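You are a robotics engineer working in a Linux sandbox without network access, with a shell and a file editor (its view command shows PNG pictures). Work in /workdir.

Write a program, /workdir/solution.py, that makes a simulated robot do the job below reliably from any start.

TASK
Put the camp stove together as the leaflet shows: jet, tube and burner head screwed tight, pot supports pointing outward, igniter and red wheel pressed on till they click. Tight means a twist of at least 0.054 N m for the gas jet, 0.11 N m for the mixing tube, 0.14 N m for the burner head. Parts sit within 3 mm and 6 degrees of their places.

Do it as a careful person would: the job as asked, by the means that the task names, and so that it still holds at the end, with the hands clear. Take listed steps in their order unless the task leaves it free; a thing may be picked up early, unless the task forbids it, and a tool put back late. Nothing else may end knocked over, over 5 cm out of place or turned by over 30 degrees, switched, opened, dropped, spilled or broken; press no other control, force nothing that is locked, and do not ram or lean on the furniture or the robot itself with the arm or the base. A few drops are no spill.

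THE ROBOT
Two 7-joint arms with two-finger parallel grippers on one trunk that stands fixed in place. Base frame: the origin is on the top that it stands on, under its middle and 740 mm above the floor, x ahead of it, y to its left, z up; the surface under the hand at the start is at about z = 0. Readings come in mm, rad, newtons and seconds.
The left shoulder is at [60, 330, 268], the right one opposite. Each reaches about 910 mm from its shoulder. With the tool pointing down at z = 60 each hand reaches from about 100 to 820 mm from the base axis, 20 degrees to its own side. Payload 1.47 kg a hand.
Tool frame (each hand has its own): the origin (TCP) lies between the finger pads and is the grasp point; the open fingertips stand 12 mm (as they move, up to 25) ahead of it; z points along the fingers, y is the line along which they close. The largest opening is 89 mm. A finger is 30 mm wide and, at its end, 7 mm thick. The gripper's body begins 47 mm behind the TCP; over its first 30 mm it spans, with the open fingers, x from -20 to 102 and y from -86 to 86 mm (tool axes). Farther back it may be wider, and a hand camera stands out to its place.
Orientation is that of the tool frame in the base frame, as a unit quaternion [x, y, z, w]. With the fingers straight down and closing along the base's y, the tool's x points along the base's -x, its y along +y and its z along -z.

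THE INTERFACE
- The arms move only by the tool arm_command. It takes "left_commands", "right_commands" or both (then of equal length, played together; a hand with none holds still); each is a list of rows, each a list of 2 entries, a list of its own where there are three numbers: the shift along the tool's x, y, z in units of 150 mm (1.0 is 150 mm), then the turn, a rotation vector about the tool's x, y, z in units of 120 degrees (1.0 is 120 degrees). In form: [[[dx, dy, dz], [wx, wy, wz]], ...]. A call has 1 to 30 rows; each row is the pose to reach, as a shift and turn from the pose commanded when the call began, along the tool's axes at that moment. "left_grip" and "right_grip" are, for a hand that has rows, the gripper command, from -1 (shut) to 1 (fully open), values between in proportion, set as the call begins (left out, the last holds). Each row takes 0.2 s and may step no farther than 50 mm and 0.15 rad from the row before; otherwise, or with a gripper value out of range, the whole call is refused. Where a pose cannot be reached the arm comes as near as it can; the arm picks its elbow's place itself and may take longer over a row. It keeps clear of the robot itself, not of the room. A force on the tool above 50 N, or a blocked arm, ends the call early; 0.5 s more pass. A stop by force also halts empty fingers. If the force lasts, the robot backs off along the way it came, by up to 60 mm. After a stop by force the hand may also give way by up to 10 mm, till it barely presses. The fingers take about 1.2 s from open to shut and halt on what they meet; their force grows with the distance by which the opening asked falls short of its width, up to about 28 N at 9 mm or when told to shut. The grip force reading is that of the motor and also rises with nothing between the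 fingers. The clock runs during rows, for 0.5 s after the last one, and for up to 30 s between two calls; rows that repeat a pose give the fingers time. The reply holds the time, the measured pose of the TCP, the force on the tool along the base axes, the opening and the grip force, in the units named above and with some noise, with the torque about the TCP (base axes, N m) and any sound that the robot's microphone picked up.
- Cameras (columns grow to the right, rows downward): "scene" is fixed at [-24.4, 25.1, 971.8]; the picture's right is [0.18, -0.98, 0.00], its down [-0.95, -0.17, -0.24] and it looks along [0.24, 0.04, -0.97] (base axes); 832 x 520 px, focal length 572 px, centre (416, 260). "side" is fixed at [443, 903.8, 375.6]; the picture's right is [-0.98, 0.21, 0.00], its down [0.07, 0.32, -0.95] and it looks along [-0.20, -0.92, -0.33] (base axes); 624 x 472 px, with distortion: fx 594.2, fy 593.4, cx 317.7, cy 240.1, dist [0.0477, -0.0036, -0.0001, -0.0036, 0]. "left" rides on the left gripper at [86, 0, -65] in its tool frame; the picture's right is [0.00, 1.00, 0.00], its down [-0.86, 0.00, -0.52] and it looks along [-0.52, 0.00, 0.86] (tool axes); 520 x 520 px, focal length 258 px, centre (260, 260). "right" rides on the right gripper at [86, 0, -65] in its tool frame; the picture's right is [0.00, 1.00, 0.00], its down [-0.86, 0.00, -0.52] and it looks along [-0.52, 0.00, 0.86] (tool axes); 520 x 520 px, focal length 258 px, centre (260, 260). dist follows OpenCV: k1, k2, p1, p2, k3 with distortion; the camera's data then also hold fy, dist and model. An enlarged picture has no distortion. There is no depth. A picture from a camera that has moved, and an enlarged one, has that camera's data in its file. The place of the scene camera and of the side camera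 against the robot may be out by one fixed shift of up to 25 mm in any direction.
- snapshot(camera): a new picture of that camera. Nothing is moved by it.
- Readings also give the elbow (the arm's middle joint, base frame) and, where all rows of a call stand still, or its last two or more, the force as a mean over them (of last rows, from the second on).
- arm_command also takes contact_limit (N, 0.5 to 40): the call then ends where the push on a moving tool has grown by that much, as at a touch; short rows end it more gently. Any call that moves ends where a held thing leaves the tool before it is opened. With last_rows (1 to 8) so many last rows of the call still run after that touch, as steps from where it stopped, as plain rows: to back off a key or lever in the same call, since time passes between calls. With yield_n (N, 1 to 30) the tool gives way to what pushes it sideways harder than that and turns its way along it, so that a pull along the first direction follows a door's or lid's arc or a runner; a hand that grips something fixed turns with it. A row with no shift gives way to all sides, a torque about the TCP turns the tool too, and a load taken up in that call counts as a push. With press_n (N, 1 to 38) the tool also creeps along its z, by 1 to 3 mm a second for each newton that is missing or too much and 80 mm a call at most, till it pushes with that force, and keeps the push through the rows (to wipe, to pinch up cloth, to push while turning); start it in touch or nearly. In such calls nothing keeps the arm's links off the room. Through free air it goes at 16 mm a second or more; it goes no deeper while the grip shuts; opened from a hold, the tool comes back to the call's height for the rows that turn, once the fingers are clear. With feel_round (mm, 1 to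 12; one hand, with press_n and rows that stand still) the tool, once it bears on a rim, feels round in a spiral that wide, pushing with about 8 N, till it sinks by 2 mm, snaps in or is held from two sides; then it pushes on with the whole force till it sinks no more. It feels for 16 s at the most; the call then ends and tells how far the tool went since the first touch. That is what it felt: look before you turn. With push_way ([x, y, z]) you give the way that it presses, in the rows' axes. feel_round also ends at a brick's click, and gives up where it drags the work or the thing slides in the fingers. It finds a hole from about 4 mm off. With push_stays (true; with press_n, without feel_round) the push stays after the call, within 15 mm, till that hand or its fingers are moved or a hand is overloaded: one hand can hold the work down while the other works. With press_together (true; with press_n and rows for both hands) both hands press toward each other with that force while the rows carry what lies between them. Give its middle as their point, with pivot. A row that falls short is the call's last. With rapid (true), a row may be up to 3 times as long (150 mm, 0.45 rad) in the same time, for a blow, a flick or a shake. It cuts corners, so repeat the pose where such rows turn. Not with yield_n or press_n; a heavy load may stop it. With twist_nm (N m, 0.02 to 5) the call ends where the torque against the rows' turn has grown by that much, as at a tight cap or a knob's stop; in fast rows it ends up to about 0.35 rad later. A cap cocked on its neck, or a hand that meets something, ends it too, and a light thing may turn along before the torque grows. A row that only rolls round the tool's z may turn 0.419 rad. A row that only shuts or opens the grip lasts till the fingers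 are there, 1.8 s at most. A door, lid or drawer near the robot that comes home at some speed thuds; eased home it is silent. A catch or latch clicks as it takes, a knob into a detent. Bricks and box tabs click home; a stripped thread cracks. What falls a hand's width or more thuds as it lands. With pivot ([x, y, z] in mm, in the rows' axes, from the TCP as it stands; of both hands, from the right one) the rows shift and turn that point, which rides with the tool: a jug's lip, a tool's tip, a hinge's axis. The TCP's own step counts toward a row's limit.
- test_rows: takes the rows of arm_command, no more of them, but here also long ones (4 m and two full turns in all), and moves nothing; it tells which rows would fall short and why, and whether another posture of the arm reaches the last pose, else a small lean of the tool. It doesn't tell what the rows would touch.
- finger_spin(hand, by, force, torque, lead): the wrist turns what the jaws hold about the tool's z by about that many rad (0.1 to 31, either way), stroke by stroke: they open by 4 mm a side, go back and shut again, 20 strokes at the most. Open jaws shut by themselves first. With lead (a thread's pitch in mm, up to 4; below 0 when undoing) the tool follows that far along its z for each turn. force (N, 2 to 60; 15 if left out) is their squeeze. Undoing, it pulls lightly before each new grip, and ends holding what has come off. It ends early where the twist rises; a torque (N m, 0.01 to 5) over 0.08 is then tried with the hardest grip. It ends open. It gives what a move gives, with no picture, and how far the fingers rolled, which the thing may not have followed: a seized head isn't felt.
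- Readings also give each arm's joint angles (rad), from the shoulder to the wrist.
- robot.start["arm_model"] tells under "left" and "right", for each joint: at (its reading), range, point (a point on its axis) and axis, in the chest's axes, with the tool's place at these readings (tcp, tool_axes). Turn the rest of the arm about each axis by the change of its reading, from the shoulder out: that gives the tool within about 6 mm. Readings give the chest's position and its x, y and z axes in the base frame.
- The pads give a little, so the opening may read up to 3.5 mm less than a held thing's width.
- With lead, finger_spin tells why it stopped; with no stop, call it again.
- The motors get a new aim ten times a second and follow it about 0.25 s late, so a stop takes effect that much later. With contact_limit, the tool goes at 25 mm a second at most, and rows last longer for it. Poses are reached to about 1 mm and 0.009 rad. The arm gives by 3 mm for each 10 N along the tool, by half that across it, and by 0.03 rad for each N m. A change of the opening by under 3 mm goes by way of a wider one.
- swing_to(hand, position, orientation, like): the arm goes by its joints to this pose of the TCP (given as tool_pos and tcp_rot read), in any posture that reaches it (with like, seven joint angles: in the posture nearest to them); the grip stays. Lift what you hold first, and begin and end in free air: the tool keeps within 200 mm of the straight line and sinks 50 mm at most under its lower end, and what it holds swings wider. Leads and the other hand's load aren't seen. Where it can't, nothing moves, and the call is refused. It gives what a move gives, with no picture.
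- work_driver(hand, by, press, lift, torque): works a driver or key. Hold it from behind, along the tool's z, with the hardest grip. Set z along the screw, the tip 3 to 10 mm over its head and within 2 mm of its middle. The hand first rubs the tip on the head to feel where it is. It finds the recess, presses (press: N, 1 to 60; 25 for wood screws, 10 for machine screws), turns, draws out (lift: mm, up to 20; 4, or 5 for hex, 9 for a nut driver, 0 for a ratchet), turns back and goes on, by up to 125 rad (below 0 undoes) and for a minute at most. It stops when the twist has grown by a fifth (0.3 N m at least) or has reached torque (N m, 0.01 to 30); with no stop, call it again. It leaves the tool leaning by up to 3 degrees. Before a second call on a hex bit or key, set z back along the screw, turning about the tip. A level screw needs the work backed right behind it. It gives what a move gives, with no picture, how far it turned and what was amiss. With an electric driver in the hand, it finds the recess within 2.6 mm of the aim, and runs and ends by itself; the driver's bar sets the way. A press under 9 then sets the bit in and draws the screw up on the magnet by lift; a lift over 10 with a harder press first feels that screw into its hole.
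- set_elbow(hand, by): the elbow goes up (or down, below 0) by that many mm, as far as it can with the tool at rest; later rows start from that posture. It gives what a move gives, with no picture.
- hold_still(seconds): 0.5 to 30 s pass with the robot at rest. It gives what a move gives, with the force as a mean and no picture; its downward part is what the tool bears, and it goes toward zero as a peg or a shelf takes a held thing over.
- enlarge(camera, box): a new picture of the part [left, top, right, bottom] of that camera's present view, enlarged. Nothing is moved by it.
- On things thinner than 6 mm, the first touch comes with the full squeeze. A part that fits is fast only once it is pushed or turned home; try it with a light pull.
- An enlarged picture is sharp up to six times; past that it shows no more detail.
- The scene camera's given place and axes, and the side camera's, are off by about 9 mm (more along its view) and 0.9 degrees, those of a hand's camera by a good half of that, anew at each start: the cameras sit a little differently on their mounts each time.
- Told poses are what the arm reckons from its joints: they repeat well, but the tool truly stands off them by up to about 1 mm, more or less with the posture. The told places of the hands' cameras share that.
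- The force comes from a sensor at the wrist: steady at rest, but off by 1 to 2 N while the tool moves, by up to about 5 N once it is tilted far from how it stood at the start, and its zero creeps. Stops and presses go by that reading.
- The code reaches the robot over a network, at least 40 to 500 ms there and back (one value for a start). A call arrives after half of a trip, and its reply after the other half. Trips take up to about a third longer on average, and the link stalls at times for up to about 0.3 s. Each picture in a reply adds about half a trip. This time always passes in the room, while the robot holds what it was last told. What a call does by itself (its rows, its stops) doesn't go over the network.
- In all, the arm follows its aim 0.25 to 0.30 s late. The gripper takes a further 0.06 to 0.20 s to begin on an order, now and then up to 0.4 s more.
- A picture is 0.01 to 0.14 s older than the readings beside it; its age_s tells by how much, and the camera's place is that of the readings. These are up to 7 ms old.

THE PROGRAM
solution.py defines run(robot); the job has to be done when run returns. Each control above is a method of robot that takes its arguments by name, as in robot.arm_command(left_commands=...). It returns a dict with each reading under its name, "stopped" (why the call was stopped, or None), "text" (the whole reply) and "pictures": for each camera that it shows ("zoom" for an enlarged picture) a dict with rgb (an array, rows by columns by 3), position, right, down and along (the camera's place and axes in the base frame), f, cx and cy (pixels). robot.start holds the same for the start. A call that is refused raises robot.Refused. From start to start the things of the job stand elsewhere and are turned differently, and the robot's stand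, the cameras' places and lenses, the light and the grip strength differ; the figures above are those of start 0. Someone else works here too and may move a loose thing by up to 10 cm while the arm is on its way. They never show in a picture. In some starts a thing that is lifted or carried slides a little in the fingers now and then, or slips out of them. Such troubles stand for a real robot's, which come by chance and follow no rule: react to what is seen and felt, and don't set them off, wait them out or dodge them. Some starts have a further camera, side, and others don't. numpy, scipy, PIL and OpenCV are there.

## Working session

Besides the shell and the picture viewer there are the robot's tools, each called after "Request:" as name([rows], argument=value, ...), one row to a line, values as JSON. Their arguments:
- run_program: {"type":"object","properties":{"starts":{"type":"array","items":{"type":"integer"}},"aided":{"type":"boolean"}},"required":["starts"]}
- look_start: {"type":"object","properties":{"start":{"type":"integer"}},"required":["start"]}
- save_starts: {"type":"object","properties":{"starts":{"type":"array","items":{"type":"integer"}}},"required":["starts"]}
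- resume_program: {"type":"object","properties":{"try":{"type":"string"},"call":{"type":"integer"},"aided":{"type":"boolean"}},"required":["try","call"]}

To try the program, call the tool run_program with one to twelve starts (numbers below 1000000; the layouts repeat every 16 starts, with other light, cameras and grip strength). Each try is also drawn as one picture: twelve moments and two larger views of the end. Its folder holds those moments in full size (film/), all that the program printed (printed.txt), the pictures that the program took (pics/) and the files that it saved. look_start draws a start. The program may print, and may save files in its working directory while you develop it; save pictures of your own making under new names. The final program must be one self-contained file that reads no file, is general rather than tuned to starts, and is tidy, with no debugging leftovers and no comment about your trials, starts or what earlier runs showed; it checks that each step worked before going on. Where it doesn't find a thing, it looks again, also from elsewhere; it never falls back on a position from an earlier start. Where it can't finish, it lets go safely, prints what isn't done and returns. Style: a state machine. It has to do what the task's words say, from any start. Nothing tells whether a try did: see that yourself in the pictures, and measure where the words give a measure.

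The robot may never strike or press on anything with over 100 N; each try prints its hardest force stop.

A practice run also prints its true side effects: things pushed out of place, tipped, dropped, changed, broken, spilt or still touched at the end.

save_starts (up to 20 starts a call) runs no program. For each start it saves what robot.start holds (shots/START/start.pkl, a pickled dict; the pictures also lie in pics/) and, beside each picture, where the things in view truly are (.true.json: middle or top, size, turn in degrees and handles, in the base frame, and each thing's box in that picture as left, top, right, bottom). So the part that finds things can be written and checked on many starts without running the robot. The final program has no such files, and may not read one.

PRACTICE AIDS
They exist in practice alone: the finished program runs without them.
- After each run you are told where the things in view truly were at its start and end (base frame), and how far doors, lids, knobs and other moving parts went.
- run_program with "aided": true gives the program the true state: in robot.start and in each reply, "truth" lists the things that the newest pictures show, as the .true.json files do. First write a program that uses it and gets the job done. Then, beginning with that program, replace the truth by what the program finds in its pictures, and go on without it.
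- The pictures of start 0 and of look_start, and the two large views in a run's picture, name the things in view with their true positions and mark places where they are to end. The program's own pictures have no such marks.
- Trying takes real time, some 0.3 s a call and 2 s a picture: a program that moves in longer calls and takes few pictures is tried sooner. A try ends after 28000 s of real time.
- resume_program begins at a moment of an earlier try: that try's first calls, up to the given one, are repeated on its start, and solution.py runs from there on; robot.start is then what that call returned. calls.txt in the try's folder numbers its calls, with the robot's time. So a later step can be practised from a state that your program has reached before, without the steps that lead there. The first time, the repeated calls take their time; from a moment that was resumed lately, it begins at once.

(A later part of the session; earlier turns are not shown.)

```bash
cd /workdir; cat src/h_job.py
```

```text
# ---------------------------------------------------------------- the job

PITCH = 1.5
THREAD_TURN = 3 * math.tau
FREE_TURN = 930 * DEG       # so far a thread runs without any resistance
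TIGHTENING_ROOM = 45 * DEG
GOOD_FIT = 0.5
STATES_PER_STEP = 60


class State(Enum):
    SURVEY = auto()
    CALIBRATE = auto()
    NEXT = auto()
    SEARCH = auto()
    APPROACH = auto()
    AIM = auto()
    TIP_OVER = auto()
    GRASP = auto()
    CARRY = auto()
    HAND_OVER = auto()
    LOWER = auto()
    SCREW = auto()
    PRESS = auto()
    CHECK = auto()
    RECOVER = auto()
    INSPECT = auto()
    DONE = auto()
    GIVE_UP = auto()


def good_fit(kind, quality):
    """The ribs of the wheel blur its outline, so less of it can match."""
    return quality > (0.7 * GOOD_FIT if kind is WHEEL else GOOD_FIT)


class Job:
    def __init__(self, robot):
        self.robot = robot
        readings = dict(robot.start)
        self.arms = [Arm(robot, side, readings) for side in ("left", "right")]
        self.table = Table(self.arms)
        self.planner = Planner(self.table)
        self.uncalibrated = list(self.arms)
        self.scene_shift = np.zeros(3)
        self.overview = None
        self.part = self.pick = self.target = self.goal = None
        self.last_seen = WORK_AREA[0]
        self.false_leads = []
        self.turned = 0.0
        self.fastened = False
        self.effort = self.inspections = 0

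    def run(self):
        state = State.SURVEY
        while state not in (State.DONE, State.GIVE_UP):
            self.effort += 1
            try:
                state = getattr(self, state.name.lower())() if self.effort <= STATES_PER_STEP else State.GIVE_UP
            except (Blocked, Lost) as trouble:
                print(f"{state.name.lower()}: {trouble}")
                self.effort += isinstance(trouble, Struck) * STATES_PER_STEP // 3
                if isinstance(trouble, Blocked) and self.goal:
                    self.planner.failed.append((self.arm, self.goal))
                state = State.RECOVER
        self.finish()

    # ---- moving

    def use(self, arm):
        self.park(self.table.other(arm))
        self.arm = arm

    def park(self, arm):
        if not arm.parked:
            self.fly(arm, arm.parking)
            arm.parked = True

    def fly(self, arm, goal, **options):
        top = max(arm.aim.p[2], goal.p[2])
        high = top > FLYING_GAP - 10
        if span(goal.p - arm.aim.p) < (60 if high else 15) and abs(arm.polar(goal)[3] - arm.polar(arm.aim)[3]) < 0.6 + high:
            corner = (goal if goal.p[2] < top else arm.aim).at_height(top)
            if span(goal.p - arm.aim.p) > 3 and abs(goal.p[2] - arm.aim.p[2]) > 10:
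                arm.line(corner)
        else:
            first, *others = self.planner.route(arm, goal)
            if first.p[2] > arm.aim.p[2] + 1:
                arm.line(first)
            for pose in others:
                arm.swing(pose)
        if options or np.linalg.norm((arm.aim.inverse() @ goal).vector()) > 1e-3:
            arm.line(goal, **options)
        arm.parked = False

    def get_clear(self):
        """Lets go of what is not being carried, and rises."""
        arm = self.arm
        if arm.squeezing and not arm.load:
            arm.set_fingers(arm.opening + RELEASE_PLAY)
        above = arm.aim.at_height(max(arm.aim.p[2], 200))
        try:
            arm.line(above, step=20)
        except Blocked:
            arm.swing(above.moved(unit(arm.parking.p - above.p) * 60))

    def withdraw(self, distance):
        self.arm.line(self.arm.aim @ Pose((0, 0, -distance)), step=20)

    # ---- looking

    def look_around(self, point, radius=150):
        return self.table.update(self.arm.look(point, 2.4 * radius), (point, radius))

    def look_from_above(self, only_missing):
        for arm in self.arms:
            self.park(arm)
        self.overview = View.of(self.robot.snapshot(camera="scene")["pictures"]["scene"])
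        self.overview.camera = self.overview.camera.moved(self.scene_shift)
        for spot in self.false_leads:
            self.overview.explain(column(spot[:2], 30, 0, 10))
        self.table.update(self.overview, WORK_AREA, only_missing)

    def measure_holder(self, holder):
        """Measures where the base or the rest stands; False if it isn't where it was."""
        flat = Pose.flat(*holder.pose.p[:2], 0, holder.pose.yaw)
        view = self.arm.look(holder.middle, holder.kind.size + 30)
        spread = (5, 5, 1.5, 0.004, 0.004, 0.2) if holder is self.table.base else (5, 5, 0, 0, 0, 0.1)
        for turns in ((0, -4, 4), range(-24, 25, 4)):
            pose, quality = locate(holder.kind.solids, [flat @ Pose.turn(z=a * DEG) for a in turns], view, 8, spread,
                                   self.table.blockers(self.arm, holder))
            if quality > 0.75:
                break
        if quality > GOOD_FIT:
            holder.place = pose
        return quality > GOOD_FIT

    def measure_part(self, part, poses, radius, spread, **options):
        view = self.arm.look(poses[0](part.kind.middle), 1.2 * part.kind.size + 3 * radius)
        pose, quality = locate(part.kind.solids, poses, view, radius, spread, self.table.blockers(self.arm, part),
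                               **options)
        return pose if good_fit(part.kind, quality) else None

    def measure_load(self):
        """Measures how the part sits in the fingers, which may have let it slide; False if it can't be made out.

        A support that hangs from the fingers shows only its edge to the camera, so it is felt into place instead.
        """
        arm, part = self.arm, self.part
        if part.kind is SUPPORT and not part.held_steeply:
            return True
        along = (arm.pose.R[:, 0], arm.pose.R[:, 2])
        spread = (4, 4, 4, 0.03, 0.03, 0.03 * bool(part.kind.period))
        pose = self.measure_part(part, [part.pose], 4, spread, along=along)
        if pose is None:
            swung = [arm.pose @ Pose.turn(y=a * DEG) @ part.place for a in (0, -8, 8, -16, 16, -24, 24)]
            pose = self.measure_part(part, [pose.moved(-14 * UP) for pose in swung], 20, spread, along=along)
        if pose is not None:
            part.place = arm.pose.inverse() @ pose
        return pose is not None

    def measure_fitted(self, part):
        """Where the part is against its seat on the stove, or None if it doesn't show there."""
        kind, base = part.kind, self.table.base
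        seat = min(kind.seats, key=lambda seat: span(seat.p - part.place.p))
        if kind is SUPPORT:
            turns = [Pose.turn(x=a * DEG, y=b * DEG) for a in (0, -2, 2) for b in ticks(-3, 4, 1)]
            heights, spread = (0, 6, 10, 14, 18), (1, 1, 1, 0.03, 0.01, 0.05)
        else:
            turns = kind.turns(6 * DEG)
            heights, spread = ticks(0, kind.entry - seat.p[2], 2), (0.7, 0.7, 4, 0.01, 0.01, 0.3 * bool(kind.period))
        poses = [base.pose @ seat @ Pose((0, 0, z)) @ turn for z in heights for turn in turns]
        pose = self.measure_part(part, poses, 1.5, spread)
        if pose is None:
            return None
        part.put(base.pose.inverse() @ pose, base)
        return seat.inverse() @ part.place

    # ---- the states

    def survey(self):
        self.look_from_above(only_missing=False)
        return State.NEXT

    def calibrate(self):
        """Finds how a hand's camera really sits, from three views of the stove base."""
        base = self.table.base
        for arm in self.arms:
            arm.park_away_from(base.pose.p)
        self.use(self.uncalibrated[0])
        arm, sights = self.arm, []
        radius, azimuth, _, _ = arm.polar(base.pose)
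        setbacks = sum(tried is arm for tried, _ in self.planner.failed)
        first = arm.at_polar(max(230, min(radius, 660) - 30 * setbacks), azimuth, 300, (110 + 20 * (setbacks % 3)) * DEG)
        cloud = self.table.obstacles(arm, first.p)
        heights = [z for z in (140, 200, 250) if all(
            hand_gaps(first.at_height(z) @ Pose.turn(z=turn), FULL_OPENING, cloud).min() > 25
            for turn in ticks(0, 220 * DEG, 20 * DEG))] + [300]
        self.goal = first
        self.fly(arm, first.at_height(max(heights[0], 200)))
        from_afar = base.pose.p
        if not self.table.update_thing(base, arm.look(base.pose.p, 400), (base.pose.p, 130)):
            base.lose()
            return State.SEARCH
        arm.line(first.at_height(heights[0]))
        while len(sights) < 3:
            if sights:
                arm.roll(110 * DEG)
            view, pose = arm.look(base.middle, 240), base.pose
            nearer = unit(view.camera.p - pose.p)
            for reach, turns in ((30, [0]), (10, [0, -4, 4])):
                poses = [Pose.flat(*pose.p, pose.yaw + turn * DEG).moved(nearer * reach * depth)
                         for depth in ticks(-0.8, 0.8, 0.3) for turn in turns]
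                pose, quality = locate(BASE.solids, poses, view, reach, (20, 20, 10, 0.02, 0.02, 0.2),
                                       self.table.blockers(arm, base), steps=22)
            if quality < GOOD_FIT:
                raise Blocked("the stove base doesn't show well from here")
            sights.append((arm.pose, view.camera.inverse() @ pose))

        def misfit(x):
            back = Pose.flat(x[6], x[7], 0, x[8]).inverse()
            errors = [(back @ tool @ CAMERA_MOUNT @ Pose.step(x[:6]) @ seen).vector() for tool, seen in sights]
            return np.r_[np.ravel(np.multiply(errors, (1, 1, 1, 100, 100, 100))), x[:6] * (0.03, 0.03, 0.03, 20, 20, 20)]

        fit = least_squares(misfit, np.r_[np.zeros(6), base.pose.p[:2], base.pose.yaw])
        if np.abs(fit.fun[:-6]).max() > 1.2 + 0.3 * setbacks:
            raise Blocked("the views of the stove base don't agree")
        arm.mount = CAMERA_MOUNT @ Pose.step(fit.x[:6])
        measured = Pose.flat(fit.x[6], fit.x[7], 0, fit.x[8])
        if len(self.uncalibrated) == len(self.arms) and span(measured.p - from_afar) < 50:
            self.scene_shift = measured.p - from_afar
            self.table.shift(self.scene_shift)
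        base.place, base.measured = measured, True
        self.uncalibrated.remove(arm)
        self.effort, self.planner.failed = 0, []
        return State.NEXT

    def next(self):
        if not (self.table.base.known and self.table.leaflet.known):
            return State.SEARCH
        if self.uncalibrated:
            return State.CALIBRATE
        for arm in self.arms:
            if arm.load:
                self.use(arm)
                return State.CARRY
        waiting = self.waiting()
        if not waiting:
            return State.INSPECT
        if not any(part.known for part in waiting):
            return State.SEARCH
        return State.APPROACH

    def waiting(self):
        """The parts of the leaflet's first step that isn't done."""
        for kind in ORDER:
            parts = [thing for thing in self.table.things if thing.kind is kind and not thing.done]
            if parts:
                return parts
        return []

    def search(self):
        def found():
            return (self.table.base.known and self.table.leaflet.known
                    and (self.uncalibrated or any(part.known for part in self.waiting())))

        self.look_from_above(only_missing=True)
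        for arm, pose in self.planner.lookouts(self.last_seen):
            if found():
                break
            self.use(arm)
            self.goal = pose
            self.fly(arm, pose, opening=None if arm.load else FULL_OPENING)
            self.table.update(arm.look(pose.at_height(0).p, 700), (pose.at_height(0).p, 330), only_missing=True)
        if not found():
            self.effort += STATES_PER_STEP // 3
            for part in self.waiting():
                part.disturbed = bool(part.kind.tilts)
        return State.NEXT

    def plan_pick(self, parts):
        self.pick = self.planner.best_pick(parts, self.arm)
        if self.pick is None:
            self.effort += STATES_PER_STEP // 6
            raise Blocked(f"no grip on the {parts[0].kind.name} is within reach")
        self.part, self.goal = self.pick.part, self.pick.tool

    def approach(self):
        parts = [part for part in self.waiting() if part.known]
        self.plan_pick([part for part in parts if not part.fallen] or parts)
        self.use(self.pick.arm)
        part = self.part
        self.fly(self.arm, backed_off(self.pick.tool, part).at_height(200), opening=FULL_OPENING)
        standing = part.on or part
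        self.last_seen = standing.middle * (1, 1, 0)
        if standing not in self.look_around(self.last_seen):
            print(f"the {standing.kind.name} isn't where it was")
            self.false_leads += [self.last_seen] * standing.disturbed
            standing.lose()
            return State.NEXT
        return State.AIM

    def aim(self):
        self.plan_pick([self.part])
        self.use(self.pick.arm)
        arm, part, kind = self.arm, self.part, self.part.kind
        self.fly(arm, backed_off(self.pick.tool, part), opening=self.pick.width + self.pick.play + 6 * bool(part.on))
        if part.on:
            pose = self.measure_holder(part.on) and self.measure_part(part, [part.pose], 3, (0, 1, 0, 0.03, 0, 0.05),
                                                                      along=[part.pose.R[:, 1]])
        elif part.disturbed:
            view = arm.look(part.middle, 1.2 * kind.size + 30)
            pose, quality = fit_fallen(view, kind, part.middle, 9, self.table.blockers(arm, part))
            pose = good_fit(kind, quality) and self.table.settled(part, pose, view)
        else:
            pose = self.measure_part(part, [part.pose @ turn for turn in kind.turns(6 * DEG)], 8,
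                                     (5, 5, 0, 0, 0, 0.3 * bool(kind.period)))
        if not pose:
            part.disturbed = bool(kind.tilts)
            self.planner.failed.append((arm, self.pick.tool))
            return State.APPROACH
        part.place = part.on.pose.inverse() @ pose if part.on else pose
        self.plan_pick([part])
        way = (arm.aim.inverse() @ backed_off(self.pick.tool, part)).vector()
        near = self.pick.arm is arm and np.linalg.norm(way[:3]) < 15 and np.linalg.norm(way[3:]) < 0.6
        return State.AIM if not near else State.TIP_OVER if kind is SUPPORT and on_edge(part.pose) else State.GRASP

    def tip_over(self):
        """Lays a support that stands on its edge flat, with a light push from the side."""
        arm, part, tool = self.arm, self.part, self.pick.tool
        arm.line(backed_off(tool, part), opening=4)
        if not arm.line(tool, step=10, contact_limit=5):
            arm.line(tool @ Pose((0, tool.inverse()(part.middle)[1], 0)), step=5, contact_limit=5)
        self.get_clear()
        part.lose()
        arm.set_fingers(FULL_OPENING)
        self.look_around(self.last_seen)
        return State.NEXT

    def grasp(self):
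        arm, part, tool, width = self.arm, self.part, self.pick.tool, self.pick.width
        if not -1 < arm.opening - width - self.pick.play < 1 + 7 * bool(part.on):
            arm.set_fingers(width + self.pick.play)
        over = backed_off(tool, part) @ Pose((0, 0, 16))
        arm.line(over)
        if self.pick.play < PICK_PLAY:
            arm.centre_on(over.p)
        if arm.line(tool.moved(arm.aim.p - over.p), step=10, contact_limit=5 if part.fallen else 8):
            if not part.fallen or arm.distance_to(tool) > 5.5:
                raise Blocked(f"the fingers met something on the way to the {part.kind.name}")
            arm.line(arm.aim.moved(UP * (0.2 + fingertips(width) - fingertips(arm.opening))))
        arm.centre_on(tool.p)
        self.shut_on(arm, tool, width)
        arm.line(arm.aim.moved(UP * 30), step=6)
        self.measure_load()
        return State.CARRY

    def shut_on(self, arm, tool, width):
        part = self.part
        arm.set_fingers(0)
        if not -min(3.5, width - 1) < arm.opening - width < 3:
            raise Blocked(f"the fingers didn't shut on the {part.kind.name}")
        off_centre = arm.pose.inverse()(tool.p)[1]
        part.put((arm.pose.inverse() @ part.pose).moved((0, -off_centre, 0)), arm)
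        arm.load = part

    def hand_over(self):
        """Holds a support that was taken lying flat upright in the air, and takes it from above with the other hand."""
        giver, taker, part = self.arm, self.table.other(self.arm), self.part
        self.goal, grip = self.planner.best_meeting(part, giver)
        self.fly(giver, self.goal)
        self.measure_load()
        tool = part.pose @ grip
        try:
            taker.swing(tool.moved(UP * 70))
            taker.line(tool.moved(UP * 30), opening=SUPPORT.width + PICK_PLAY + 6)
            if taker.line(tool, step=10, contact_limit=5):
                raise Blocked("the hands met something as they came together")
            self.shut_on(taker, tool, SUPPORT.width)
        except Blocked:
            taker.set_fingers(SUPPORT.width + PICK_PLAY + 6)
            self.park(taker)
            raise
        self.arm = taker
        giver.set_fingers(giver.opening + PICK_PLAY)
        giver.line(giver.aim @ Pose((0, 0, -70)), step=20)
        self.park(giver)
        return State.CARRY

    def carry(self):
        arm, part, table = self.arm, self.part, self.table
        if part.kind is SUPPORT and can_hand_over(part.place.inverse()):
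            return State.HAND_OVER
        self.target = target = (self.planner.best_seat(part, arm, part.place)
                                or self.planner.best_stopover(part, arm, self.overview))
        if target is None:
            return State.GIVE_UP
        self.goal = tool = target.pose @ part.place.inverse()
        below = [target.holder, *table.on(target.holder)] if target.holder else []
        self.fly(arm, tool.moved(UP * (18 + max((thing.cloud[:, 2].max() - target.pose.p[2] for thing in below), default=20))))
        if not self.measure_load():
            self.target = self.planner.best_stopover(part, arm, self.overview)
            return State.CARRY if self.target is None else State.LOWER
        return State.LOWER if target.holder is None or self.measure_holder(target.holder) else self.find_holder_again()

    def find_holder_again(self):
        holder = self.target.holder
        print(f"the {holder.kind.name} isn't where it was")
        self.arm.line(self.arm.aim.at_height(250))
        self.last_seen = holder.pose.p
        holder.lose()
        self.look_around(self.last_seen)
        return State.NEXT

    def lower(self):
        arm, part, kind, target = self.arm, self.part, self.part.kind, self.target

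        def seated_tool():
            tool = target.pose @ part.place.inverse()
            if angle_between(tool.axis, arm.aim.axis) < 1.5 * DEG:
                tool = Pose(R=(Pose.turn(z=wrap(tool.yaw - arm.aim.yaw)) @ arm.aim).R)
                tool = tool.moved(target.pose.p - tool(part.place.p))
            return tool

        self.goal = tool = seated_tool()
        if span(tool.p - arm.aim.p) > 15:
            self.fly(arm, tool.at_height(max(arm.aim.p[2], tool.p[2] + 60)))
        may_slide = kind.height - kind.hold if kind is SUPPORT else 0
        over = tool.moved(UP * (target.entry + may_slide + 6))
        if arm.aim.p[2] - over.p[2] > 25:
            arm.line(over.at_height(arm.aim.p[2]))
            if arm.line(over, step=5, contact_limit=5):
                raise Blocked(f"the {kind.name} met something on the way down")
            if target.holder and not self.measure_holder(target.holder):
                return self.find_holder_again()
            tool = seated_tool()
        arm.line(tool.moved(UP * (target.entry + may_slide + 4)))
        on_stove = target.holder is self.table.base
        resting = on_stove * (THREAD_TURN / math.tau * PITCH if kind.twist else 3 if kind.clicks else 0)
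        allowed = max(resting + 2, min(may_slide, target.entry) - 3) if target.holder else math.inf
        arm.sounds = ""
        if not self.feel_way_in(tool, allowed):
            print(f"the {kind.name} doesn't go in")
            arm.line(tool.at_height(max(arm.aim.p[2], over.p[2]) + 8), step=5)
            return State.CARRY
        self.turned, self.fastened = 0.0, not (kind.twist or kind.clicks)
        if on_stove and kind.clicks:
            return State.PRESS
        self.let_go(target.seat.moved(UP * resting), target.holder)
        if on_stove:
            return State.SCREW if kind.twist else State.CHECK
        arm.line(backed_off(arm.aim, part), step=15)
        if not (part.on or part.fallen):
            part.put(Pose.flat(*part.pose.p[:2], 0, part.pose.yaw))
        return State.NEXT

    def feel_way_in(self, tool, allowed):
        """Lowers the part until it touches, and tries close by while that is more than allowed over its seat."""
        arm = self.arm
        if self.part.kind is SUPPORT:
            shifts = [self.target.pose.R[:, 0] * x for x in (-2.5, 2.5, -5, 5, -7.5, 7.5)]
        else:
            shifts = [heading(k * 144 * DEG) * (0.8 if k < 5 else 1.7) for k in range(10)]
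        for shift in [np.zeros(3), *shifts]:
            if shift.any():
                arm.line(arm.aim.moved(UP * 2))
                arm.line(tool.moved(shift).at_height(arm.aim.p[2]), step=2, contact_limit=3)
            arm.centre_on(tool.p + shift)
            for force in (4, 5):
                arm.line(arm.aim.at_height(tool.p[2] - 2.5), step=2 if force == 4 else 1, contact_limit=force)
                if arm.pose.p[2] - tool.p[2] <= allowed:
                    return True
        return False

    def let_go(self, place, holder):
        self.part.put(place, holder)
        self.arm.set_fingers(max(self.arm.opening, self.part.kind.width) + RELEASE_PLAY)

    def take_hold(self, roll=None):
        """Grips the part where it sits on the stove, from straight above and at the given roll."""
        arm, part = self.arm, self.part
        centre = part.pose((0, 0, part.kind.hold)) + UP * fingertips(part.kind.width)
        if part.kind is IGNITER:
            centre += unit((centre - self.table.base.pose.p) * (1, 1, 0)) * 5
        if arm.line(downward(centre, arm.aim.yaw), step=10, contact_limit=8):
            raise Blocked(f"the fingers met something beside the {part.kind.name}")
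        if roll is not None:
            arm.roll(arm.polar(arm.aim)[3] - roll)
        arm.centre_on(centre)
        slack = arm.twist
        arm.set_fingers(0)
        if abs(arm.opening - part.kind.width) > 3.5:
            raise Blocked(f"the fingers didn't shut on the {part.kind.name}")
        return slack

    def wind(self, angle, step, **options):
        """Turns the part on its thread and keeps track of it; tells whether the twist has risen."""
        arm, part = self.arm, self.part
        before = arm.polar(arm.pose)[3]
        stopped = arm.roll(angle, step, **options)
        turned = before - arm.polar(arm.pose)[3]
        self.turned += turned
        height = max(THREAD_TURN - self.turned, 0) / math.tau * PITCH
        part.place = Pose.flat(0, 0, part.kind.seats[0].p[2] + height, part.place.yaw - turned)
        return stopped

    def screw(self):
        arm, part, kind = self.arm, self.part, self.part.kind
        arc = self.planner.free_arc(part, arm)
        if arc is None:
            raise Blocked(f"no room to turn the {kind.name}")

        def room():
            return arm.polar(arm.pose)[3] - arc[0]

        snug = False
        while self.turned < THREAD_TURN + 2 * math.tau:
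            start = arc[1]
            if kind is JET:
                start -= (arm.polar(arm.pose)[1] + start - part.pose.yaw - 30 * DEG) % (60 * DEG)
            slack = self.take_hold(start)
            if not snug and self.turned < FREE_TURN - 0.3:
                snug = self.wind(min(room(), FREE_TURN - self.turned), 0.41, press_n=3, twist_nm=0.09)
            if not snug and room() > TIGHTENING_ROOM + 0.2:
                snug = self.wind(room() - TIGHTENING_ROOM, 0.1, press_n=7, twist_nm=0.07)
            while snug and room() > 0.1 and not self.fastened:
                self.wind(0.1 if arm.twist - slack < 0.04 else 0.05, 0.035, pause=2, press_n=8)
                self.fastened = arm.twist - slack >= kind.twist
            if self.fastened:
                print(f"{kind.name}: {arm.twist - slack:.2f} N m after {self.turned / math.tau:.2f} turns")
            self.let_go(part.place, part.on)
            if self.fastened:
                break
        return State.CHECK

    def press(self):
        arm = self.arm
        if not arm.load:
            self.take_hold()
        for force in (16, 16, 19, 22):
            if "snap" not in arm.sounds:
                arm.stay(8, press_n=force, push_way=(-UP @ arm.aim.R).tolist())
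        self.fastened = "snap" in arm.sounds
        self.let_go(self.part.kind.seats[0], self.table.base)
        return State.CHECK

    def check(self):
        arm, part, kind = self.arm, self.part, self.part.kind
        self.withdraw(max(0, part.cloud[:, 2].max() + 47 - arm.aim.p[2]))
        error = self.examine(part, from_here=kind is not SUPPORT)
        if error is None:
            print(f"the {kind.name} doesn't show in its place")
            self.last_seen = part.pose.p
            part.lose()
            return State.NEXT
        print(f"{kind.name}: {error.p[2]:.1f} mm high, {span(error.p):.1f} mm aside, "
              f"leaning by {angle_between(error.axis, UP) / DEG:.1f} degrees")
        if self.in_place(error) and self.fastened:
            part.done, self.effort, self.planner.failed, self.false_leads = True, 0, [], []
            return State.NEXT
        self.fastened, self.turned = False, max(self.turned, FREE_TURN)
        if not (kind.twist or kind.clicks):
            return State.AIM
        self.use(arm)
        self.fly(arm, downward(part.pose((0, 0, kind.height + 47)), arm.aim.yaw), opening=kind.width + RELEASE_PLAY)
        return State.SCREW if kind.twist else State.PRESS

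    def examine(self, part, from_here):
        """How far a fitted part is off its seat, or None if it doesn't show; looks from elsewhere before finding fault."""
        found = None
        for viewpoint in [None] * from_here + self.planner.viewpoints(part, self.arm)[:5:2]:
            if viewpoint:
                self.use(viewpoint.arm)
                self.fly(self.arm, viewpoint.tool, opening=FULL_OPENING)
            self.measure_holder(self.table.base)
            found = self.measure_fitted(part) or found
            if self.in_place(found):
                break
        return found

    @staticmethod
    def in_place(error):
        return bool(error) and abs(error.p[2]) < 1.8 and span(error.p) < 2.8 and angle_between(error.axis, UP) < 5 * DEG

    def recover(self):
        """Gets the hand clear after a trouble, and sees what has become of the part."""
        arm, part = self.arm, self.part
        self.goal = None
        if arm.load and arm.opening < 1:
            self.last_seen = arm.pose.at_height(0).p
            arm.load = None
            part.lose()
        self.get_clear()
        if arm.load:
            return State.CARRY
        if part and part.place is None:
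            arm.set_fingers(FULL_OPENING)
            self.look_around(self.last_seen, 200)
        elif part and part.on is self.table.base and not part.done:
            return State.CHECK
        return State.NEXT if self.overview else State.SURVEY

    def inspect(self):
        """A last look at the parts that still show; one that has left its place is taken up again."""
        self.inspections += 1
        for part in self.table.on(self.table.base):
            if part.kind not in (JET, TUBE, COLLAR) and not self.in_place(self.examine(part, from_here=True)):
                self.part, part.done, self.fastened = part, False, True
                return State.CHECK if self.inspections < 3 else State.GIVE_UP
        return State.DONE

    def set_down(self):
        arm, part = self.arm, self.arm.load
        if part:
            target = self.planner.best_stopover(part, arm, self.overview)
            if target:
                self.fly(arm, (target.pose @ part.place.inverse()).moved(UP * 40))
            arm.line(arm.aim.at_height(0), step=3, contact_limit=4)

    def finish(self):
        """Sets down what is still held, takes the hands away and tells how it went."""
        for self.arm in sorted(self.arms, key=lambda arm: arm.parked):
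            with suppress(Blocked, Lost):
                self.set_down()
            with suppress(Blocked):
                self.arm.load = None
                self.get_clear()
                self.park(self.arm)
        left = [thing.kind.name for kind in dict.fromkeys(ORDER) for thing in self.table.things
                if thing.kind is kind and not thing.done]
        print("Not done: " + ", ".join(left) if left else "The stove is put together.")


def run(robot):
    Job(robot).run()
```

```bash
cd /workdir; cat src/f_table.py src/g_plan.py
```

```text
# ---------------------------------------------------------------- where everything is

def column(centre, radius, bottom, top):
    return Lathe([(radius, bottom), (radius, top), (0, top)], at=centre).surface(18)


CAMERA_POST = [column((0, 0), 50, 0, 80), box(-60, 67, -24, 24, 78, 107).surface(12)]


@dataclass(eq=False)
class Thing:
    kind: Kind
    place: Pose = None      # relative to what it is on; None while it has not been found
    on: object = None       # the base, the rest or an arm; None on the table
    done: bool = False
    disturbed: bool = False     # it has dropped or been pushed, so it may not stand upright
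    measured: bool = False      # of the base: it has been seen from close by and from all sides
    last_yaw: float = None      # how it was turned when it went missing

    @property
    def pose(self):
        return self.on.pose @ self.place if self.on else self.place

    @property
    def known(self):
        return self.place is not None and (not isinstance(self.on, Thing) or self.on.known)

    @property
    def middle(self):
        return self.pose(self.kind.middle)

    @property
    def cloud(self):
        return self.pose(self.kind.cloud)

    @property
    def shape(self):
        return self.kind.solids, self.pose

    @property
    def fallen(self):
        return self.pose.axis[2] < math.cos(STEEP)

    @property
    def held_steeply(self):
        """Whether the hand that holds it has to lean far over to hold it upright."""
        return lean_of(self.place.inverse()) > STEEP

    def put(self, place, on=None):
        self.place, self.on = place, on

    def lose(self):
        self.last_yaw = self.pose.yaw if self.known else self.last_yaw
        self.put(None)
        self.disturbed = bool(self.kind.tilts)


class Table:
    def __init__(self, arms):
        self.arms = arms
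        self.base, self.rest, self.leaflet = Thing(BASE), Thing(REST), Thing(LEAFLET)
        supports = [Thing(SUPPORT, slot @ LEAN_IN_SLOT, self.rest) for slot in SLOTS]
        plainest_first = [Thing(kind) for kind in (PEG_BLOCK, HEAD, GUARD, WHEEL, COLLAR, TUBE, IGNITER, JET)]
        self.things = [self.leaflet, self.base, self.rest, *plainest_first, *supports]
        self.fixtures = CAMERA_POST + [
            np.vstack([column(arm.shoulder, 64, 0, 12), column(arm.shoulder, 45, 0, 300)]) for arm in arms
        ] + [column(arm.shoulder - (75, 0, 0), 25, 0, 50) for arm in arms]

    def on(self, holder):
        return [thing for thing in self.things if thing.on is holder and thing.known]

    def other(self, arm):
        return self.arms[arm is self.arms[0]]

    def missing(self):
        return [thing for thing in self.things if thing.place is None]

    def obstacles(self, arm, near, but=None, radius=260):
        """Points of everything near a place that the arm's hand has to keep off."""
        clouds = [thing.cloud for thing in self.things if thing.known and thing is not but and thing.on is not arm]
        cloud = np.vstack([*clouds, *self.fixtures, self.backdrop(), column(self.other(arm).parking.p, 75, 440, 700)])
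        return cloud[np.linalg.norm((cloud - near)[:, :2], axis=1) < radius]

    def backdrop(self):
        """Points of the leaflet, and of the wall that may stand right behind it."""
        wall = [(x, 105, z) for x in ticks(-900, 900, 50) for z in ticks(100, 700, 50)]
        return self.leaflet.pose(np.vstack([LEAFLET.cloud, wall])) if self.leaflet.known else np.zeros((0, 3))

    def blockers(self, arm, thing):
        """What may hide a thing from the arm's camera."""
        return [arm.fingers()] + [other.shape for other in self.things if other is not thing and other.known
                                  and other is not self.leaflet and span(other.pose.p - thing.pose.p) < 130]

    def explain_robot(self, view):
        for cloud in self.fixtures:
            view.explain(cloud)
        for arm in self.arms:
            clouds = arm.hand_clouds() + [thing.cloud for thing in self.on(arm)]
            if np.linalg.norm(view.camera.p - arm.pose(CAMERA_MOUNT.p)) < 50:
                for cloud in clouds:
                    view.explain(cloud)
            else:
                view.explain(np.vstack([*clouds, arm.pose(rectangle(60, 110, -20, 20, -47))]), margin=45)

    def update(self, view, area, only_missing=False):
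        """Finds the things that stand in the area anew, and gives those that were seen."""
        self.explain_robot(view)
        seen = []
        for thing in self.things:
            if thing is self.leaflet:
                self.update_leaflet(view, area, only_missing)
            elif thing.on is None:
                wanted = not thing.known or not only_missing and span(thing.pose.p - area[0]) < area[1]
                if wanted and self.update_thing(thing, view, area):
                    seen.append(thing)
            if thing.known and thing.on is None:
                self.explain_thing(thing, view)
        return seen

    def explain_thing(self, thing, view):
        flat = thing.kind in FLAT_KINDS
        view.explain(thing.cloud, flat=flat)
        for solid in thing.kind.solids[1:] if flat else []:
            view.explain(thing.pose(solid.surface(10)))
        for other in self.on(thing):
            self.explain_thing(other, view)

    def update_thing(self, thing, view, area):
        def expected(sighting):
            return thing.known and span(sighting.pose.p - thing.pose.p) < (25 if thing.measured or thing is not self.base else 45)

        def merit(sighting):
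            return sighting.score + 0.15 * expected(sighting) + 0.1 * (thing is self.base)

        found = sightings(view, thing.kind, area) if thing.kind.patch else []
        found += sightings_of_fallen(view, thing.kind, area) if thing.disturbed else []
        best = max((sighting for sighting in found if self.may_hold(sighting.pose.p)), key=merit, default=None)
        if best is None or merit(best) < 0.38:
            return False
        if thing is self.base and thing.measured and expected(best):
            return True
        if thing is self.rest or thing.measured:
            best.pose = self.way_round(thing, best.pose, view)
        thing.place = self.settled(thing, best.pose, view) if thing.disturbed else best.pose
        return True

    def settled(self, part, pose, view):
        """The pose moved along the line of sight till the part rests on what is under it, unless it is well clear of that."""
        plates = [thing for thing in self.things if thing.kind in FLAT_KINDS and thing.known]

        def clearance(candidate):
            points = candidate(part.kind.cloud)
            ground = np.zeros(len(points))
            for thing in plates:
                solid = thing.kind.solids[0]
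                over = solid.hides(thing.pose.inverse()(points) * (1.1, 1.05, 0) - UP, UP * 1e5)
                ground[over] = solid.surface(50)[:, 2].max()
            return (points[:, 2] - ground).min()

        if clearance(pose) > 4:
            return pose
        raised = (view.along_sight(pose, part.kind.middle, rise) for rise in np.arange(-4, 30, 0.25))
        return next((candidate for candidate in raised if clearance(candidate) > -0.13), pose)

    def may_hold(self, point):
        """Whether a place is within an arm's reach and before the wall."""
        return (min(span(point - arm.shoulder) for arm in self.arms) < 780
                and (not self.leaflet.known or self.leaflet.pose.inverse()(point)[1] < 105))

    def way_round(self, holder, pose, view):
        """Of the turns in which the base or the rest looks much the same, the one that fits best."""
        yaw = holder.pose.yaw if holder.known else holder.last_yaw

        def merit(candidate):
            parts = [(thing.kind.solids, candidate @ thing.place) for thing in self.things if thing.on is holder]
            qualities = [refine(holder.kind.solids, candidate, view, (1, 1, 0, 0, 0, 0.01))[1]]
            qualities += [refine(*part, view, (2, 2, 0, 0, 0, 0), reaches=(3, 3))[1] / len(parts) for part in parts]
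            return sum(qualities) + (0 if yaw is None else 0.1 * math.cos(candidate.yaw - yaw))

        return max((pose @ Pose.turn(z=a * DEG) for a in range(0, 360, 90 if holder is self.base else 180)), key=merit)

    def update_leaflet(self, view, area, only_missing):
        if not self.leaflet.known:
            sighting = sight_leaflet(view)
            self.leaflet.place = sighting.pose if sighting.score > 0.6 else None
        elif not only_missing and np.linalg.norm(self.leaflet.cloud - area[0], axis=1).min() < area[1]:
            pose, quality = locate(LEAFLET.solids, [self.leaflet.pose], view, 14, (3, 10, 0, 0, 0, 0.01), steps=8)
            if quality > 0.6:
                self.leaflet.place = pose

    def shift(self, by):
        for thing in self.on(None):
            thing.place = thing.place.moved(by)


# ---------------------------------------------------------------- choosing grips, ways and places

FLYING_GAP = 155        # under the hand or its load, on the way
PICK_PLAY = 14          # how much wider than a part the fingers open to take it, and to let it go
RELEASE_PLAY = 8
NARROW_PLAY = 6         # to take it from a tight place
MOST_LEAN = 70 * DEG
MEETING_HEIGHT = 280
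TIPPING_WAY = 28


@dataclass
class Pick:
    cost: float
    part: Thing
    arm: Arm
    tool: Pose
    play: float = PICK_PLAY

    @property
    def width(self):
        return grip_width(self.part.kind, self.part.pose.inverse() @ self.tool)


@dataclass
class Target:
    cost: float
    holder: Thing           # None for the table
    seat: Pose
    entry: float            # how far over its seat the part meets the holder

    @property
    def pose(self):
        return self.holder.pose @ self.seat if self.holder else self.seat


def cost_of(choice):
    return choice.cost


def grip_on(kind, yaw=0.0, lean=0.0, offset=0.0):
    """The tool in the frame of the part that it grips; the part lies at the offset along the tool's x."""
    height = max(kind.hold, 2 + 15 * abs(math.sin(lean)) + offset * math.sin(lean))
    return (Pose.flat(kind.hold_x, 0, height, yaw) @ FLIP @ Pose.turn(y=lean)
            @ Pose((-offset, 0, -fingertips(kind.width))))


def grip_yaws(kind):
    if kind is JET:
        return np.arange(30, 360, 60) * DEG
    return np.arange(0, 360, 180 if kind is SUPPORT else 15) * DEG


def upright_grips(kind):
    """The grips on a standing part, by style: the cost of the style and the tools in the part's frame."""
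    styles = [(0, 0, 0)] + [(0, lean, 0 if kind is SUPPORT else -6 * np.sign(lean)) for lean in (-10, 10, -17, 17, -24, 24, -31)]
    if kind is IGNITER:
        styles += [(0, lean, offset) for lean, offset in ((0, -5), (0, 5), (-10, -6), (10, 6), (-17, -6), (17, 6))]
    styles += [(30, lean, offset) for lean in (0, -5, 5, -10, 10) for offset in (-9, 9)]
    return [(cost + abs(lean) / 3 + abs(offset) / 9, [grip_on(kind, yaw, lean * DEG, offset) for yaw in grip_yaws(kind)])
            for cost, lean, offset in styles]


def on_edge(support):
    return abs(support.R[2, 1]) < 0.5 and support.axis[2] < math.cos(STEEP)


def flat_grips(pose):
    """The same for a support that lies flat: by the edges of its stem or head, the fingertips reaching to below it."""
    ahead = np.array([0, -math.copysign(1, pose.R[2, 1]), 0])
    places = [(0, height, STEM_WIDTH) for height in (16, 8, 24, 0, 32, -5, 40, 48, -9)]
    places += [(9.5, height, HEAD_WIDTH) for height in (87, 95, 79)]
    styles = []
    for camera_side, (x, height, width) in product((-UP, UP), places):
        grip = Pose((x, 0, height) - ahead * (fingertips(width) - 5), np.c_[camera_side, np.cross(ahead, camera_side), ahead])
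        styles.append((abs(height - 16) / 4 + 60 * (not can_hand_over(grip)), [grip]))
    return styles


def edgewise_touches(pose):
    """A support that stands on its edge shows too little to be taken: these are tools beside it, to tip it over."""
    centre = pose(SUPPORT.middle)
    centre[2] = pose(SUPPORT.cloud)[:, 2].min() + 8 + fingertips(0)
    return [(abs(along) / 4, [pose.inverse() @ downward(centre, bearing(pose.axis) + turn) @ Pose((along, side, 0))])
            for turn, side, along in product((0, math.pi), (-TIPPING_WAY, TIPPING_WAY), (0, -15, 15))]


def can_hand_over(grip):
    """Whether a hand that holds a support like this leaves the other hand room to take it from above."""
    return grip.R[2, 0] < -0.9 and grip.p[2] < 55


def fallen_grips(kind, pose):
    """The same for a fallen part.

    Best, the hand leans over the part's top, to lean the other way as it stands the part up. Where there is no room
    for that, any grip will do that gets the part to a free place.
    """
    if kind is SUPPORT:
        return edgewise_touches(pose) if on_edge(pose) else flat_grips(pose)
    waist, bottom = pose((0, 0, kind.hold + 4.5)), pose(kind.cloud)[:, 2].min()
    yaws = bearing(pose.axis) + np.arange(0, math.tau if pose.axis[2] < -0.95 else 1e-3, 30 * DEG)
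    ways = [(waist, yaws, lean * DEG, offset) for lean, offset in product((0, -10, -20, -27, -35), (-10, -3, 6))]
    if abs(pose.axis[2]) < 0.45:
        ways += [(waist, yaws + math.pi, 0, offset) for offset in (-8, 0, 8)]
        ways += [(pose(kind.middle), yaws + side * 90 * DEG, 0, offset) for side in (-1, 1) for offset in (-8, 0, 8)]
    styles = []
    for (centre, yaws, lean, offset), depth in product(ways, (10, 2.5)):
        depth = min(depth, (centre[2] - bottom - 1.5 + (15 - offset) * math.sin(lean)) / math.cos(lean))
        tools = [pose.inverse() @ downward(centre, yaw) @ Pose.turn(y=lean) for yaw in yaws]
        grips = [tool @ Pose((-offset, 0, depth - fingertips(grip_width(kind, tool)))) for tool in tools]
        down = landing(kind, grips[0].inverse())
        if depth >= 1:
            styles.append((angle_between(down.axis, UP) / (2 * DEG) + down(kind.cloud)[:, 2].min()
                           + 3 * max(0, 5 - depth) + abs(offset) / 9 + 20 * (centre is not waist), grips))
    return sorted(styles, key=lambda style: style[0])


def grip_width(kind, grip):
    if kind is SUPPORT and abs(grip.R[0, 1]) > 0.7:
        return STEM_WIDTH if grip.p[2] < 66 else HEAD_WIDTH
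    return kind.height if abs(grip.R[2, 1]) > 0.7 else kind.width


def landing(kind, held):
    """How a held part comes down on the table: as upright as the hand's lean allows, the fingers off the table."""
    grip = held.inverse()
    lean = math.atan2(grip.R[2, 0], -grip.R[2, 2])
    if lean_of(grip) < STEEP:
        return Pose()
    can_erect = kind is not SUPPORT and grip.R[2, 0] > -0.1 and abs(grip.R[2, 1]) < 0.3
    lean = min(lean % math.tau, MOST_LEAN) * can_erect
    for less in ticks(0, 16 * DEG, 2 * DEG):
        pose = kind.resting(FLIP @ Pose.turn(y=lean - less) @ Pose(R=held.R))
        pose = pose.moved(UP * max(0, 1 - hand_heights(pose @ grip, grip_width(kind, grip))[0]))
        if hand_heights(pose @ grip, grip_width(kind, grip))[3:].min() > 7:
            break
    return pose.moved(-pose(kind.middle) * (1, 1, 0))


def backed_off(tool, part):
    """The pose from which a part is looked at and taken."""
    return tool @ Pose((0, 0, tool.inverse()(part.cloud)[:, 2].min() - fingertips(part.kind.width) - 22))


class Planner:
    def __init__(self, table):
        self.table = table
        self.failed = []

    def strain(self, arm, tool, opening, cloud):
        """How awkward a pose of the hand is; infinite where it is out of reach or in the way of something."""
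        to_other = min(span(point - self.table.other(arm).shoulder) for point in tool([(0, 0, 0), (0, 0, -247)]))
        if to_other < 220 or hand_heights(tool, opening)[3:].min() < 6:
            return math.inf
        if not arm.reaches(tool) or not arm.reaches(tool.moved(UP * 150)):
            return math.inf
        gaps = np.inf
        for rise in (0, 12, 24, 36) if lean_of(tool) > 2 * DEG else [0]:
            gaps = np.minimum(gaps, hand_gaps(tool.moved(UP * rise), opening, cloud))
            if gaps[:3].min() < 1.5 or gaps[3:].min() < 5:
                return math.inf
        radius, roll = arm.polar(tool)[0], abs(arm.posture(tool)[0][6])
        failures = sum(tried is arm and span(pose.p - tool.p) < 40 and np.trace(pose.R.T @ tool.R) > 2.97
                       for tried, pose in self.failed)
        return (np.sum(20 / gaps) + 0.3 * roll + max(0, roll - 150 * DEG) * 25
                + max(0, radius - 560, 260 - radius) / 30 + max(0, 280 - to_other) / 5 + 40 * failures)

    @staticmethod
    def hidden(tool, point, cloud):
        eye = tool(CAMERA_MOUNT.p)
        way = unit(eye - point)
        along = (cloud - point) @ way
        return bool(np.any((along > 10) & (np.linalg.norm(cloud - point - np.outer(along, way), axis=1) < 16)))

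    def best_pick(self, parts, active):
        """Of several parts the most awkward goes first, while it still has the choice of seats."""
        choices = [[pick for arm in self.table.arms for pick in self.picks(part, arm, active)] for part in parts]
        return max((min(picks, key=cost_of) for picks in choices if picks), key=cost_of, default=None)

    def picks(self, part, arm, active):
        kind = part.kind
        cloud = self.table.obstacles(arm, part.pose.p, but=part)
        if part.disturbed:
            cloud = cloud[cloud[:, 2] > part.cloud[:, 2].min() + 2.5]
        found = []
        styles = fallen_grips(kind, part.pose) if part.fallen else upright_grips(kind)
        for play, (style, grips) in product((PICK_PLAY, NARROW_PLAY), styles):
            style += 40 * (play < PICK_PLAY)
            onward, opening = None, grip_width(kind, grips[0]) + play
            for grip in grips:
                tool, least = part.pose @ grip, min((pick.cost for pick in found), default=math.inf)
                cost = style + self.strain(arm, tool, opening, cloud) if style < least else math.inf
                if cost >= least:
                    continue
                if onward is None or kind is SUPPORT:
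                    target = self.best_seat(part, arm, grip.inverse())
                    onward = target.cost if target else 0 if part.fallen else math.inf if kind is SUPPORT else 60
                cost += onward + 4 * self.hidden(backed_off(tool, part), part.middle, cloud)
                cost += angle_between(tool.R[:, 0], arm.aim.R[:, 0]) + span(tool.p - arm.aim.p) / 400 if arm is active else 6
                if cost < math.inf:
                    found.append(Pick(cost, part, arm, tool, play))
        return found

    def free_arc(self, part, arm):
        """The least and most roll between which the hand can turn a part on its thread."""
        kind, seat = part.kind, self.table.base.pose @ part.kind.seats[0]
        cloud = self.table.obstacles(arm, seat.p, but=part)
        radius, azimuth, height, _ = arm.polar(seat @ grip_on(kind))
        best, run = [], []
        for roll in np.arange(-160, 161, 10) * DEG:
            tool = arm.at_polar(radius, azimuth, height, roll)
            gaps = hand_gaps(tool, kind.width + RELEASE_PLAY, cloud)
            run = run + [roll] if arm.reaches(tool) and gaps[:3].min() > 1.5 and gaps[3:].min() > 8 else []
            best = max(best, run, key=len)
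        return (best[0], best[-1]) if len(best) > 13 else None

    def best_seat(self, part, arm, held):
        """The best way to bring the part, held like this, to its place on the stove."""
        kind, base = part.kind, self.table.base
        cloud = self.table.obstacles(arm, base.pose.p, but=part)
        arc = self.free_arc(part, arm) if kind.twist else (-math.pi, math.pi)
        if arc is None or lean_of(held.inverse()) > STEEP:
            return None
        if kind is SUPPORT:
            seats = [seat for seat in SOCKETS
                     if all(span(other.place.p - seat.p) > 10 for other in self.table.on(base) if other is not part)]
        else:
            seats = [kind.seats[0] @ Pose.turn(z=yaw * DEG) for yaw in range(0, 360, 15)]
        targets = []
        for seat in seats:
            tool = base.pose @ seat @ held.inverse()
            roll = arm.polar(tool)[3]
            cost = self.strain(arm, tool, kind.width + RELEASE_PLAY, cloud)
            if kind.twist:
                cost += 0.6 * (arc[1] - roll) + 15 / (arc[1] - arc[0])
            if cost < math.inf and arc[0] <= roll <= arc[1]:
                targets.append(Target(cost, base, seat, kind.entry - seat.p[2]))
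        return min(targets, key=cost_of, default=None)

    def best_stopover(self, part, arm, overview):
        """The best place to put the part down at, so that it can be taken anew by either hand."""
        table, kind = self.table, part.kind
        steep = part.held_steeply
        if kind is SUPPORT and not steep:
            places = [(table.rest, slot @ LEAN_IN_SLOT, 8) for slot in SLOTS
                      if table.rest.known and all(span(other.place.p - slot.p) > 10 for other in table.on(table.rest))]
        else:
            things = np.vstack([thing.cloud for thing in table.things if thing.known and thing is not part])
            takers = [arm] if part.disturbed else table.arms
            spots = [spot for spot in table_grid(*WORK_AREA, 30).reshape(-1, 3)
                     if all(260 < span(spot - taker.shoulder) < 620 for taker in takers) and spot[0] > 130
                     and np.linalg.norm((things - spot)[:, :2], axis=1).min() > kind.size / 2 + 35
                     and overview.read(overview.bare, table_grid(spot, max(40, kind.size / 2), 10)).mean() > 0.8]
            spots.sort(key=lambda spot: span(spot - arm.aim.p))
            down = landing(kind, part.place)
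            places = [(None, Pose.flat(*spot, yaw * DEG) @ down, 0)
                      for spot in (spots if steep else spots[:10]) for yaw in range(0, 360, 20)]
        targets = [Target(0, *place) for place in places]
        cloud, backdrop = table.obstacles(arm, table.base.pose.p, but=part, radius=750), table.backdrop()
        for target in targets:
            tool = target.pose @ part.place.inverse()
            target.cost = span(tool.p - arm.aim.p) / 60 + self.strain(arm, tool, arm.opening + RELEASE_PLAY, cloud)
            if steep and target.cost < math.inf:
                target.cost += 60 - hand_gaps(tool.moved(UP * 100), FULL_OPENING, backdrop).min()
        return min((target for target in targets if target.cost < math.inf), key=cost_of, default=None)

    def best_meeting(self, part, giver):
        """Where a support that was taken lying flat is held upright, and how the other hand takes it there."""
        taker = self.table.other(giver)
        grips = upright_grips(SUPPORT)[0][1]
        onward = [min(getattr(self.best_seat(part, taker, grip.inverse()), "cost", 60), 60) for grip in grips]
        clouds = [self.table.obstacles(arm, WORK_AREA[0], but=part, radius=600) for arm in (giver, taker)]
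        meetings = []
        for x, y, yaw in product((240, 300, 360), (-60, 0, 60), range(0, 360, 30)):
            place = Pose.flat(x, y, MEETING_HEIGHT, yaw * DEG)
            giving = place @ part.place.inverse()
            if giving.axis[1] * giver.outward < -0.8:
                cost = self.strain(giver, giving, FULL_OPENING, clouds[0]) + abs(giving.axis[0]) + abs(y) / 60
                meetings += [(cost + more + self.strain(taker, place @ grip, FULL_OPENING, clouds[1]), giving, grip)
                             for grip, more in zip(grips, onward)]
        cost, giving, grip = min(meetings, key=lambda meeting: meeting[0])
        if cost == math.inf:
            raise Blocked("the hands can't meet")
        return giving, grip

    def viewpoints(self, part, active):
        """Poses over the stove from which a camera sees a fitted part, the best first; a support must show its side."""
        height = max(thing.cloud[:, 2].max() for thing in self.table.on(self.table.base)) + 47
        found = []
        for arm in self.table.arms:
            radius, azimuth, _, _ = arm.polar(part.pose)
            cloud = self.table.obstacles(arm, part.pose.p, but=part)
            for roll in np.arange(-150, 151, 30) * DEG:
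                tool = arm.at_polar(np.clip(radius, 230, 620), azimuth, height, roll)
                camera = tool @ CAMERA_MOUNT
                sight = part.pose.inverse()(camera.p)
                poor = (part.kind is SUPPORT and abs(sight[1]) < abs(sight[0]) or self.hidden(tool, part.middle, cloud)
                        or angle_between(camera.axis, unit(part.middle - camera.p)) > 30 * DEG)
                cost = self.strain(arm, tool, FULL_OPENING, cloud) + 30 * poor
                cost += 2 * abs(roll - arm.polar(arm.aim)[3]) if arm is active else 20
                if cost < math.inf:
                    found.append(Pick(cost, part, arm, tool))
        return sorted(found, key=cost_of)

    def route(self, arm, goal):
        """Poses high over the table through which the arm can swing to the goal without meeting the leaflet."""
        hang = max([25] + [arm.pose.p[2] - thing.cloud[:, 2].min() for thing in self.table.on(arm)])
        hang += 110 * (max(lean_of(arm.aim), lean_of(goal)) > STEEP)
        backdrop = self.table.backdrop()

        def gap(tool):
            return hand_gaps(tool.moved(UP * (10 - hang)), 60, backdrop).min()

        for level in (FLYING_GAP + hang, 325 + hang):
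            first, last = (pose.at_height(max(level, pose.p[2])) for pose in (arm.aim, goal))
            needed = min(30, gap(first), gap(last)) - 3
            for limit in (math.inf, 450, 350, 260):
                ends = [arm.polar(first), arm.polar(last)]
                stops = [np.r_[limit, end[1:]] for end in ends if end[0] > limit + 20]
                way = [ends[0], *stops, ends[1]]
                if all(gap(arm.at_polar(*(a + (b - a) * t))) >= needed
                       for a, b in zip(way, way[1:]) for t in np.linspace(0.1, 0.9, 9)):
                    return [first, *(arm.at_polar(*stop) for stop in stops), last]
        raise Blocked("no way past the leaflet")

    def lookouts(self, near):
        """Poses from which the hands' cameras see the table, the nearest to a place first."""
        backdrop = self.table.backdrop()
        rings = [(280, (-85, -35, 15))] + [(500, (-70, -40, -10, 15))] * self.table.leaflet.known
        poses = [(arm, arm.at_polar(radius, arm.outward * azimuth * DEG, 330, 0)) for arm in self.table.arms
                 for radius, azimuths in rings for azimuth in azimuths]
        safe = [(arm, pose) for arm, pose in poses if hand_gaps(pose.at_height(0), 90, backdrop).min() > 20]
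        return sorted(safe, key=lambda item: span(item[1].p - near))
```

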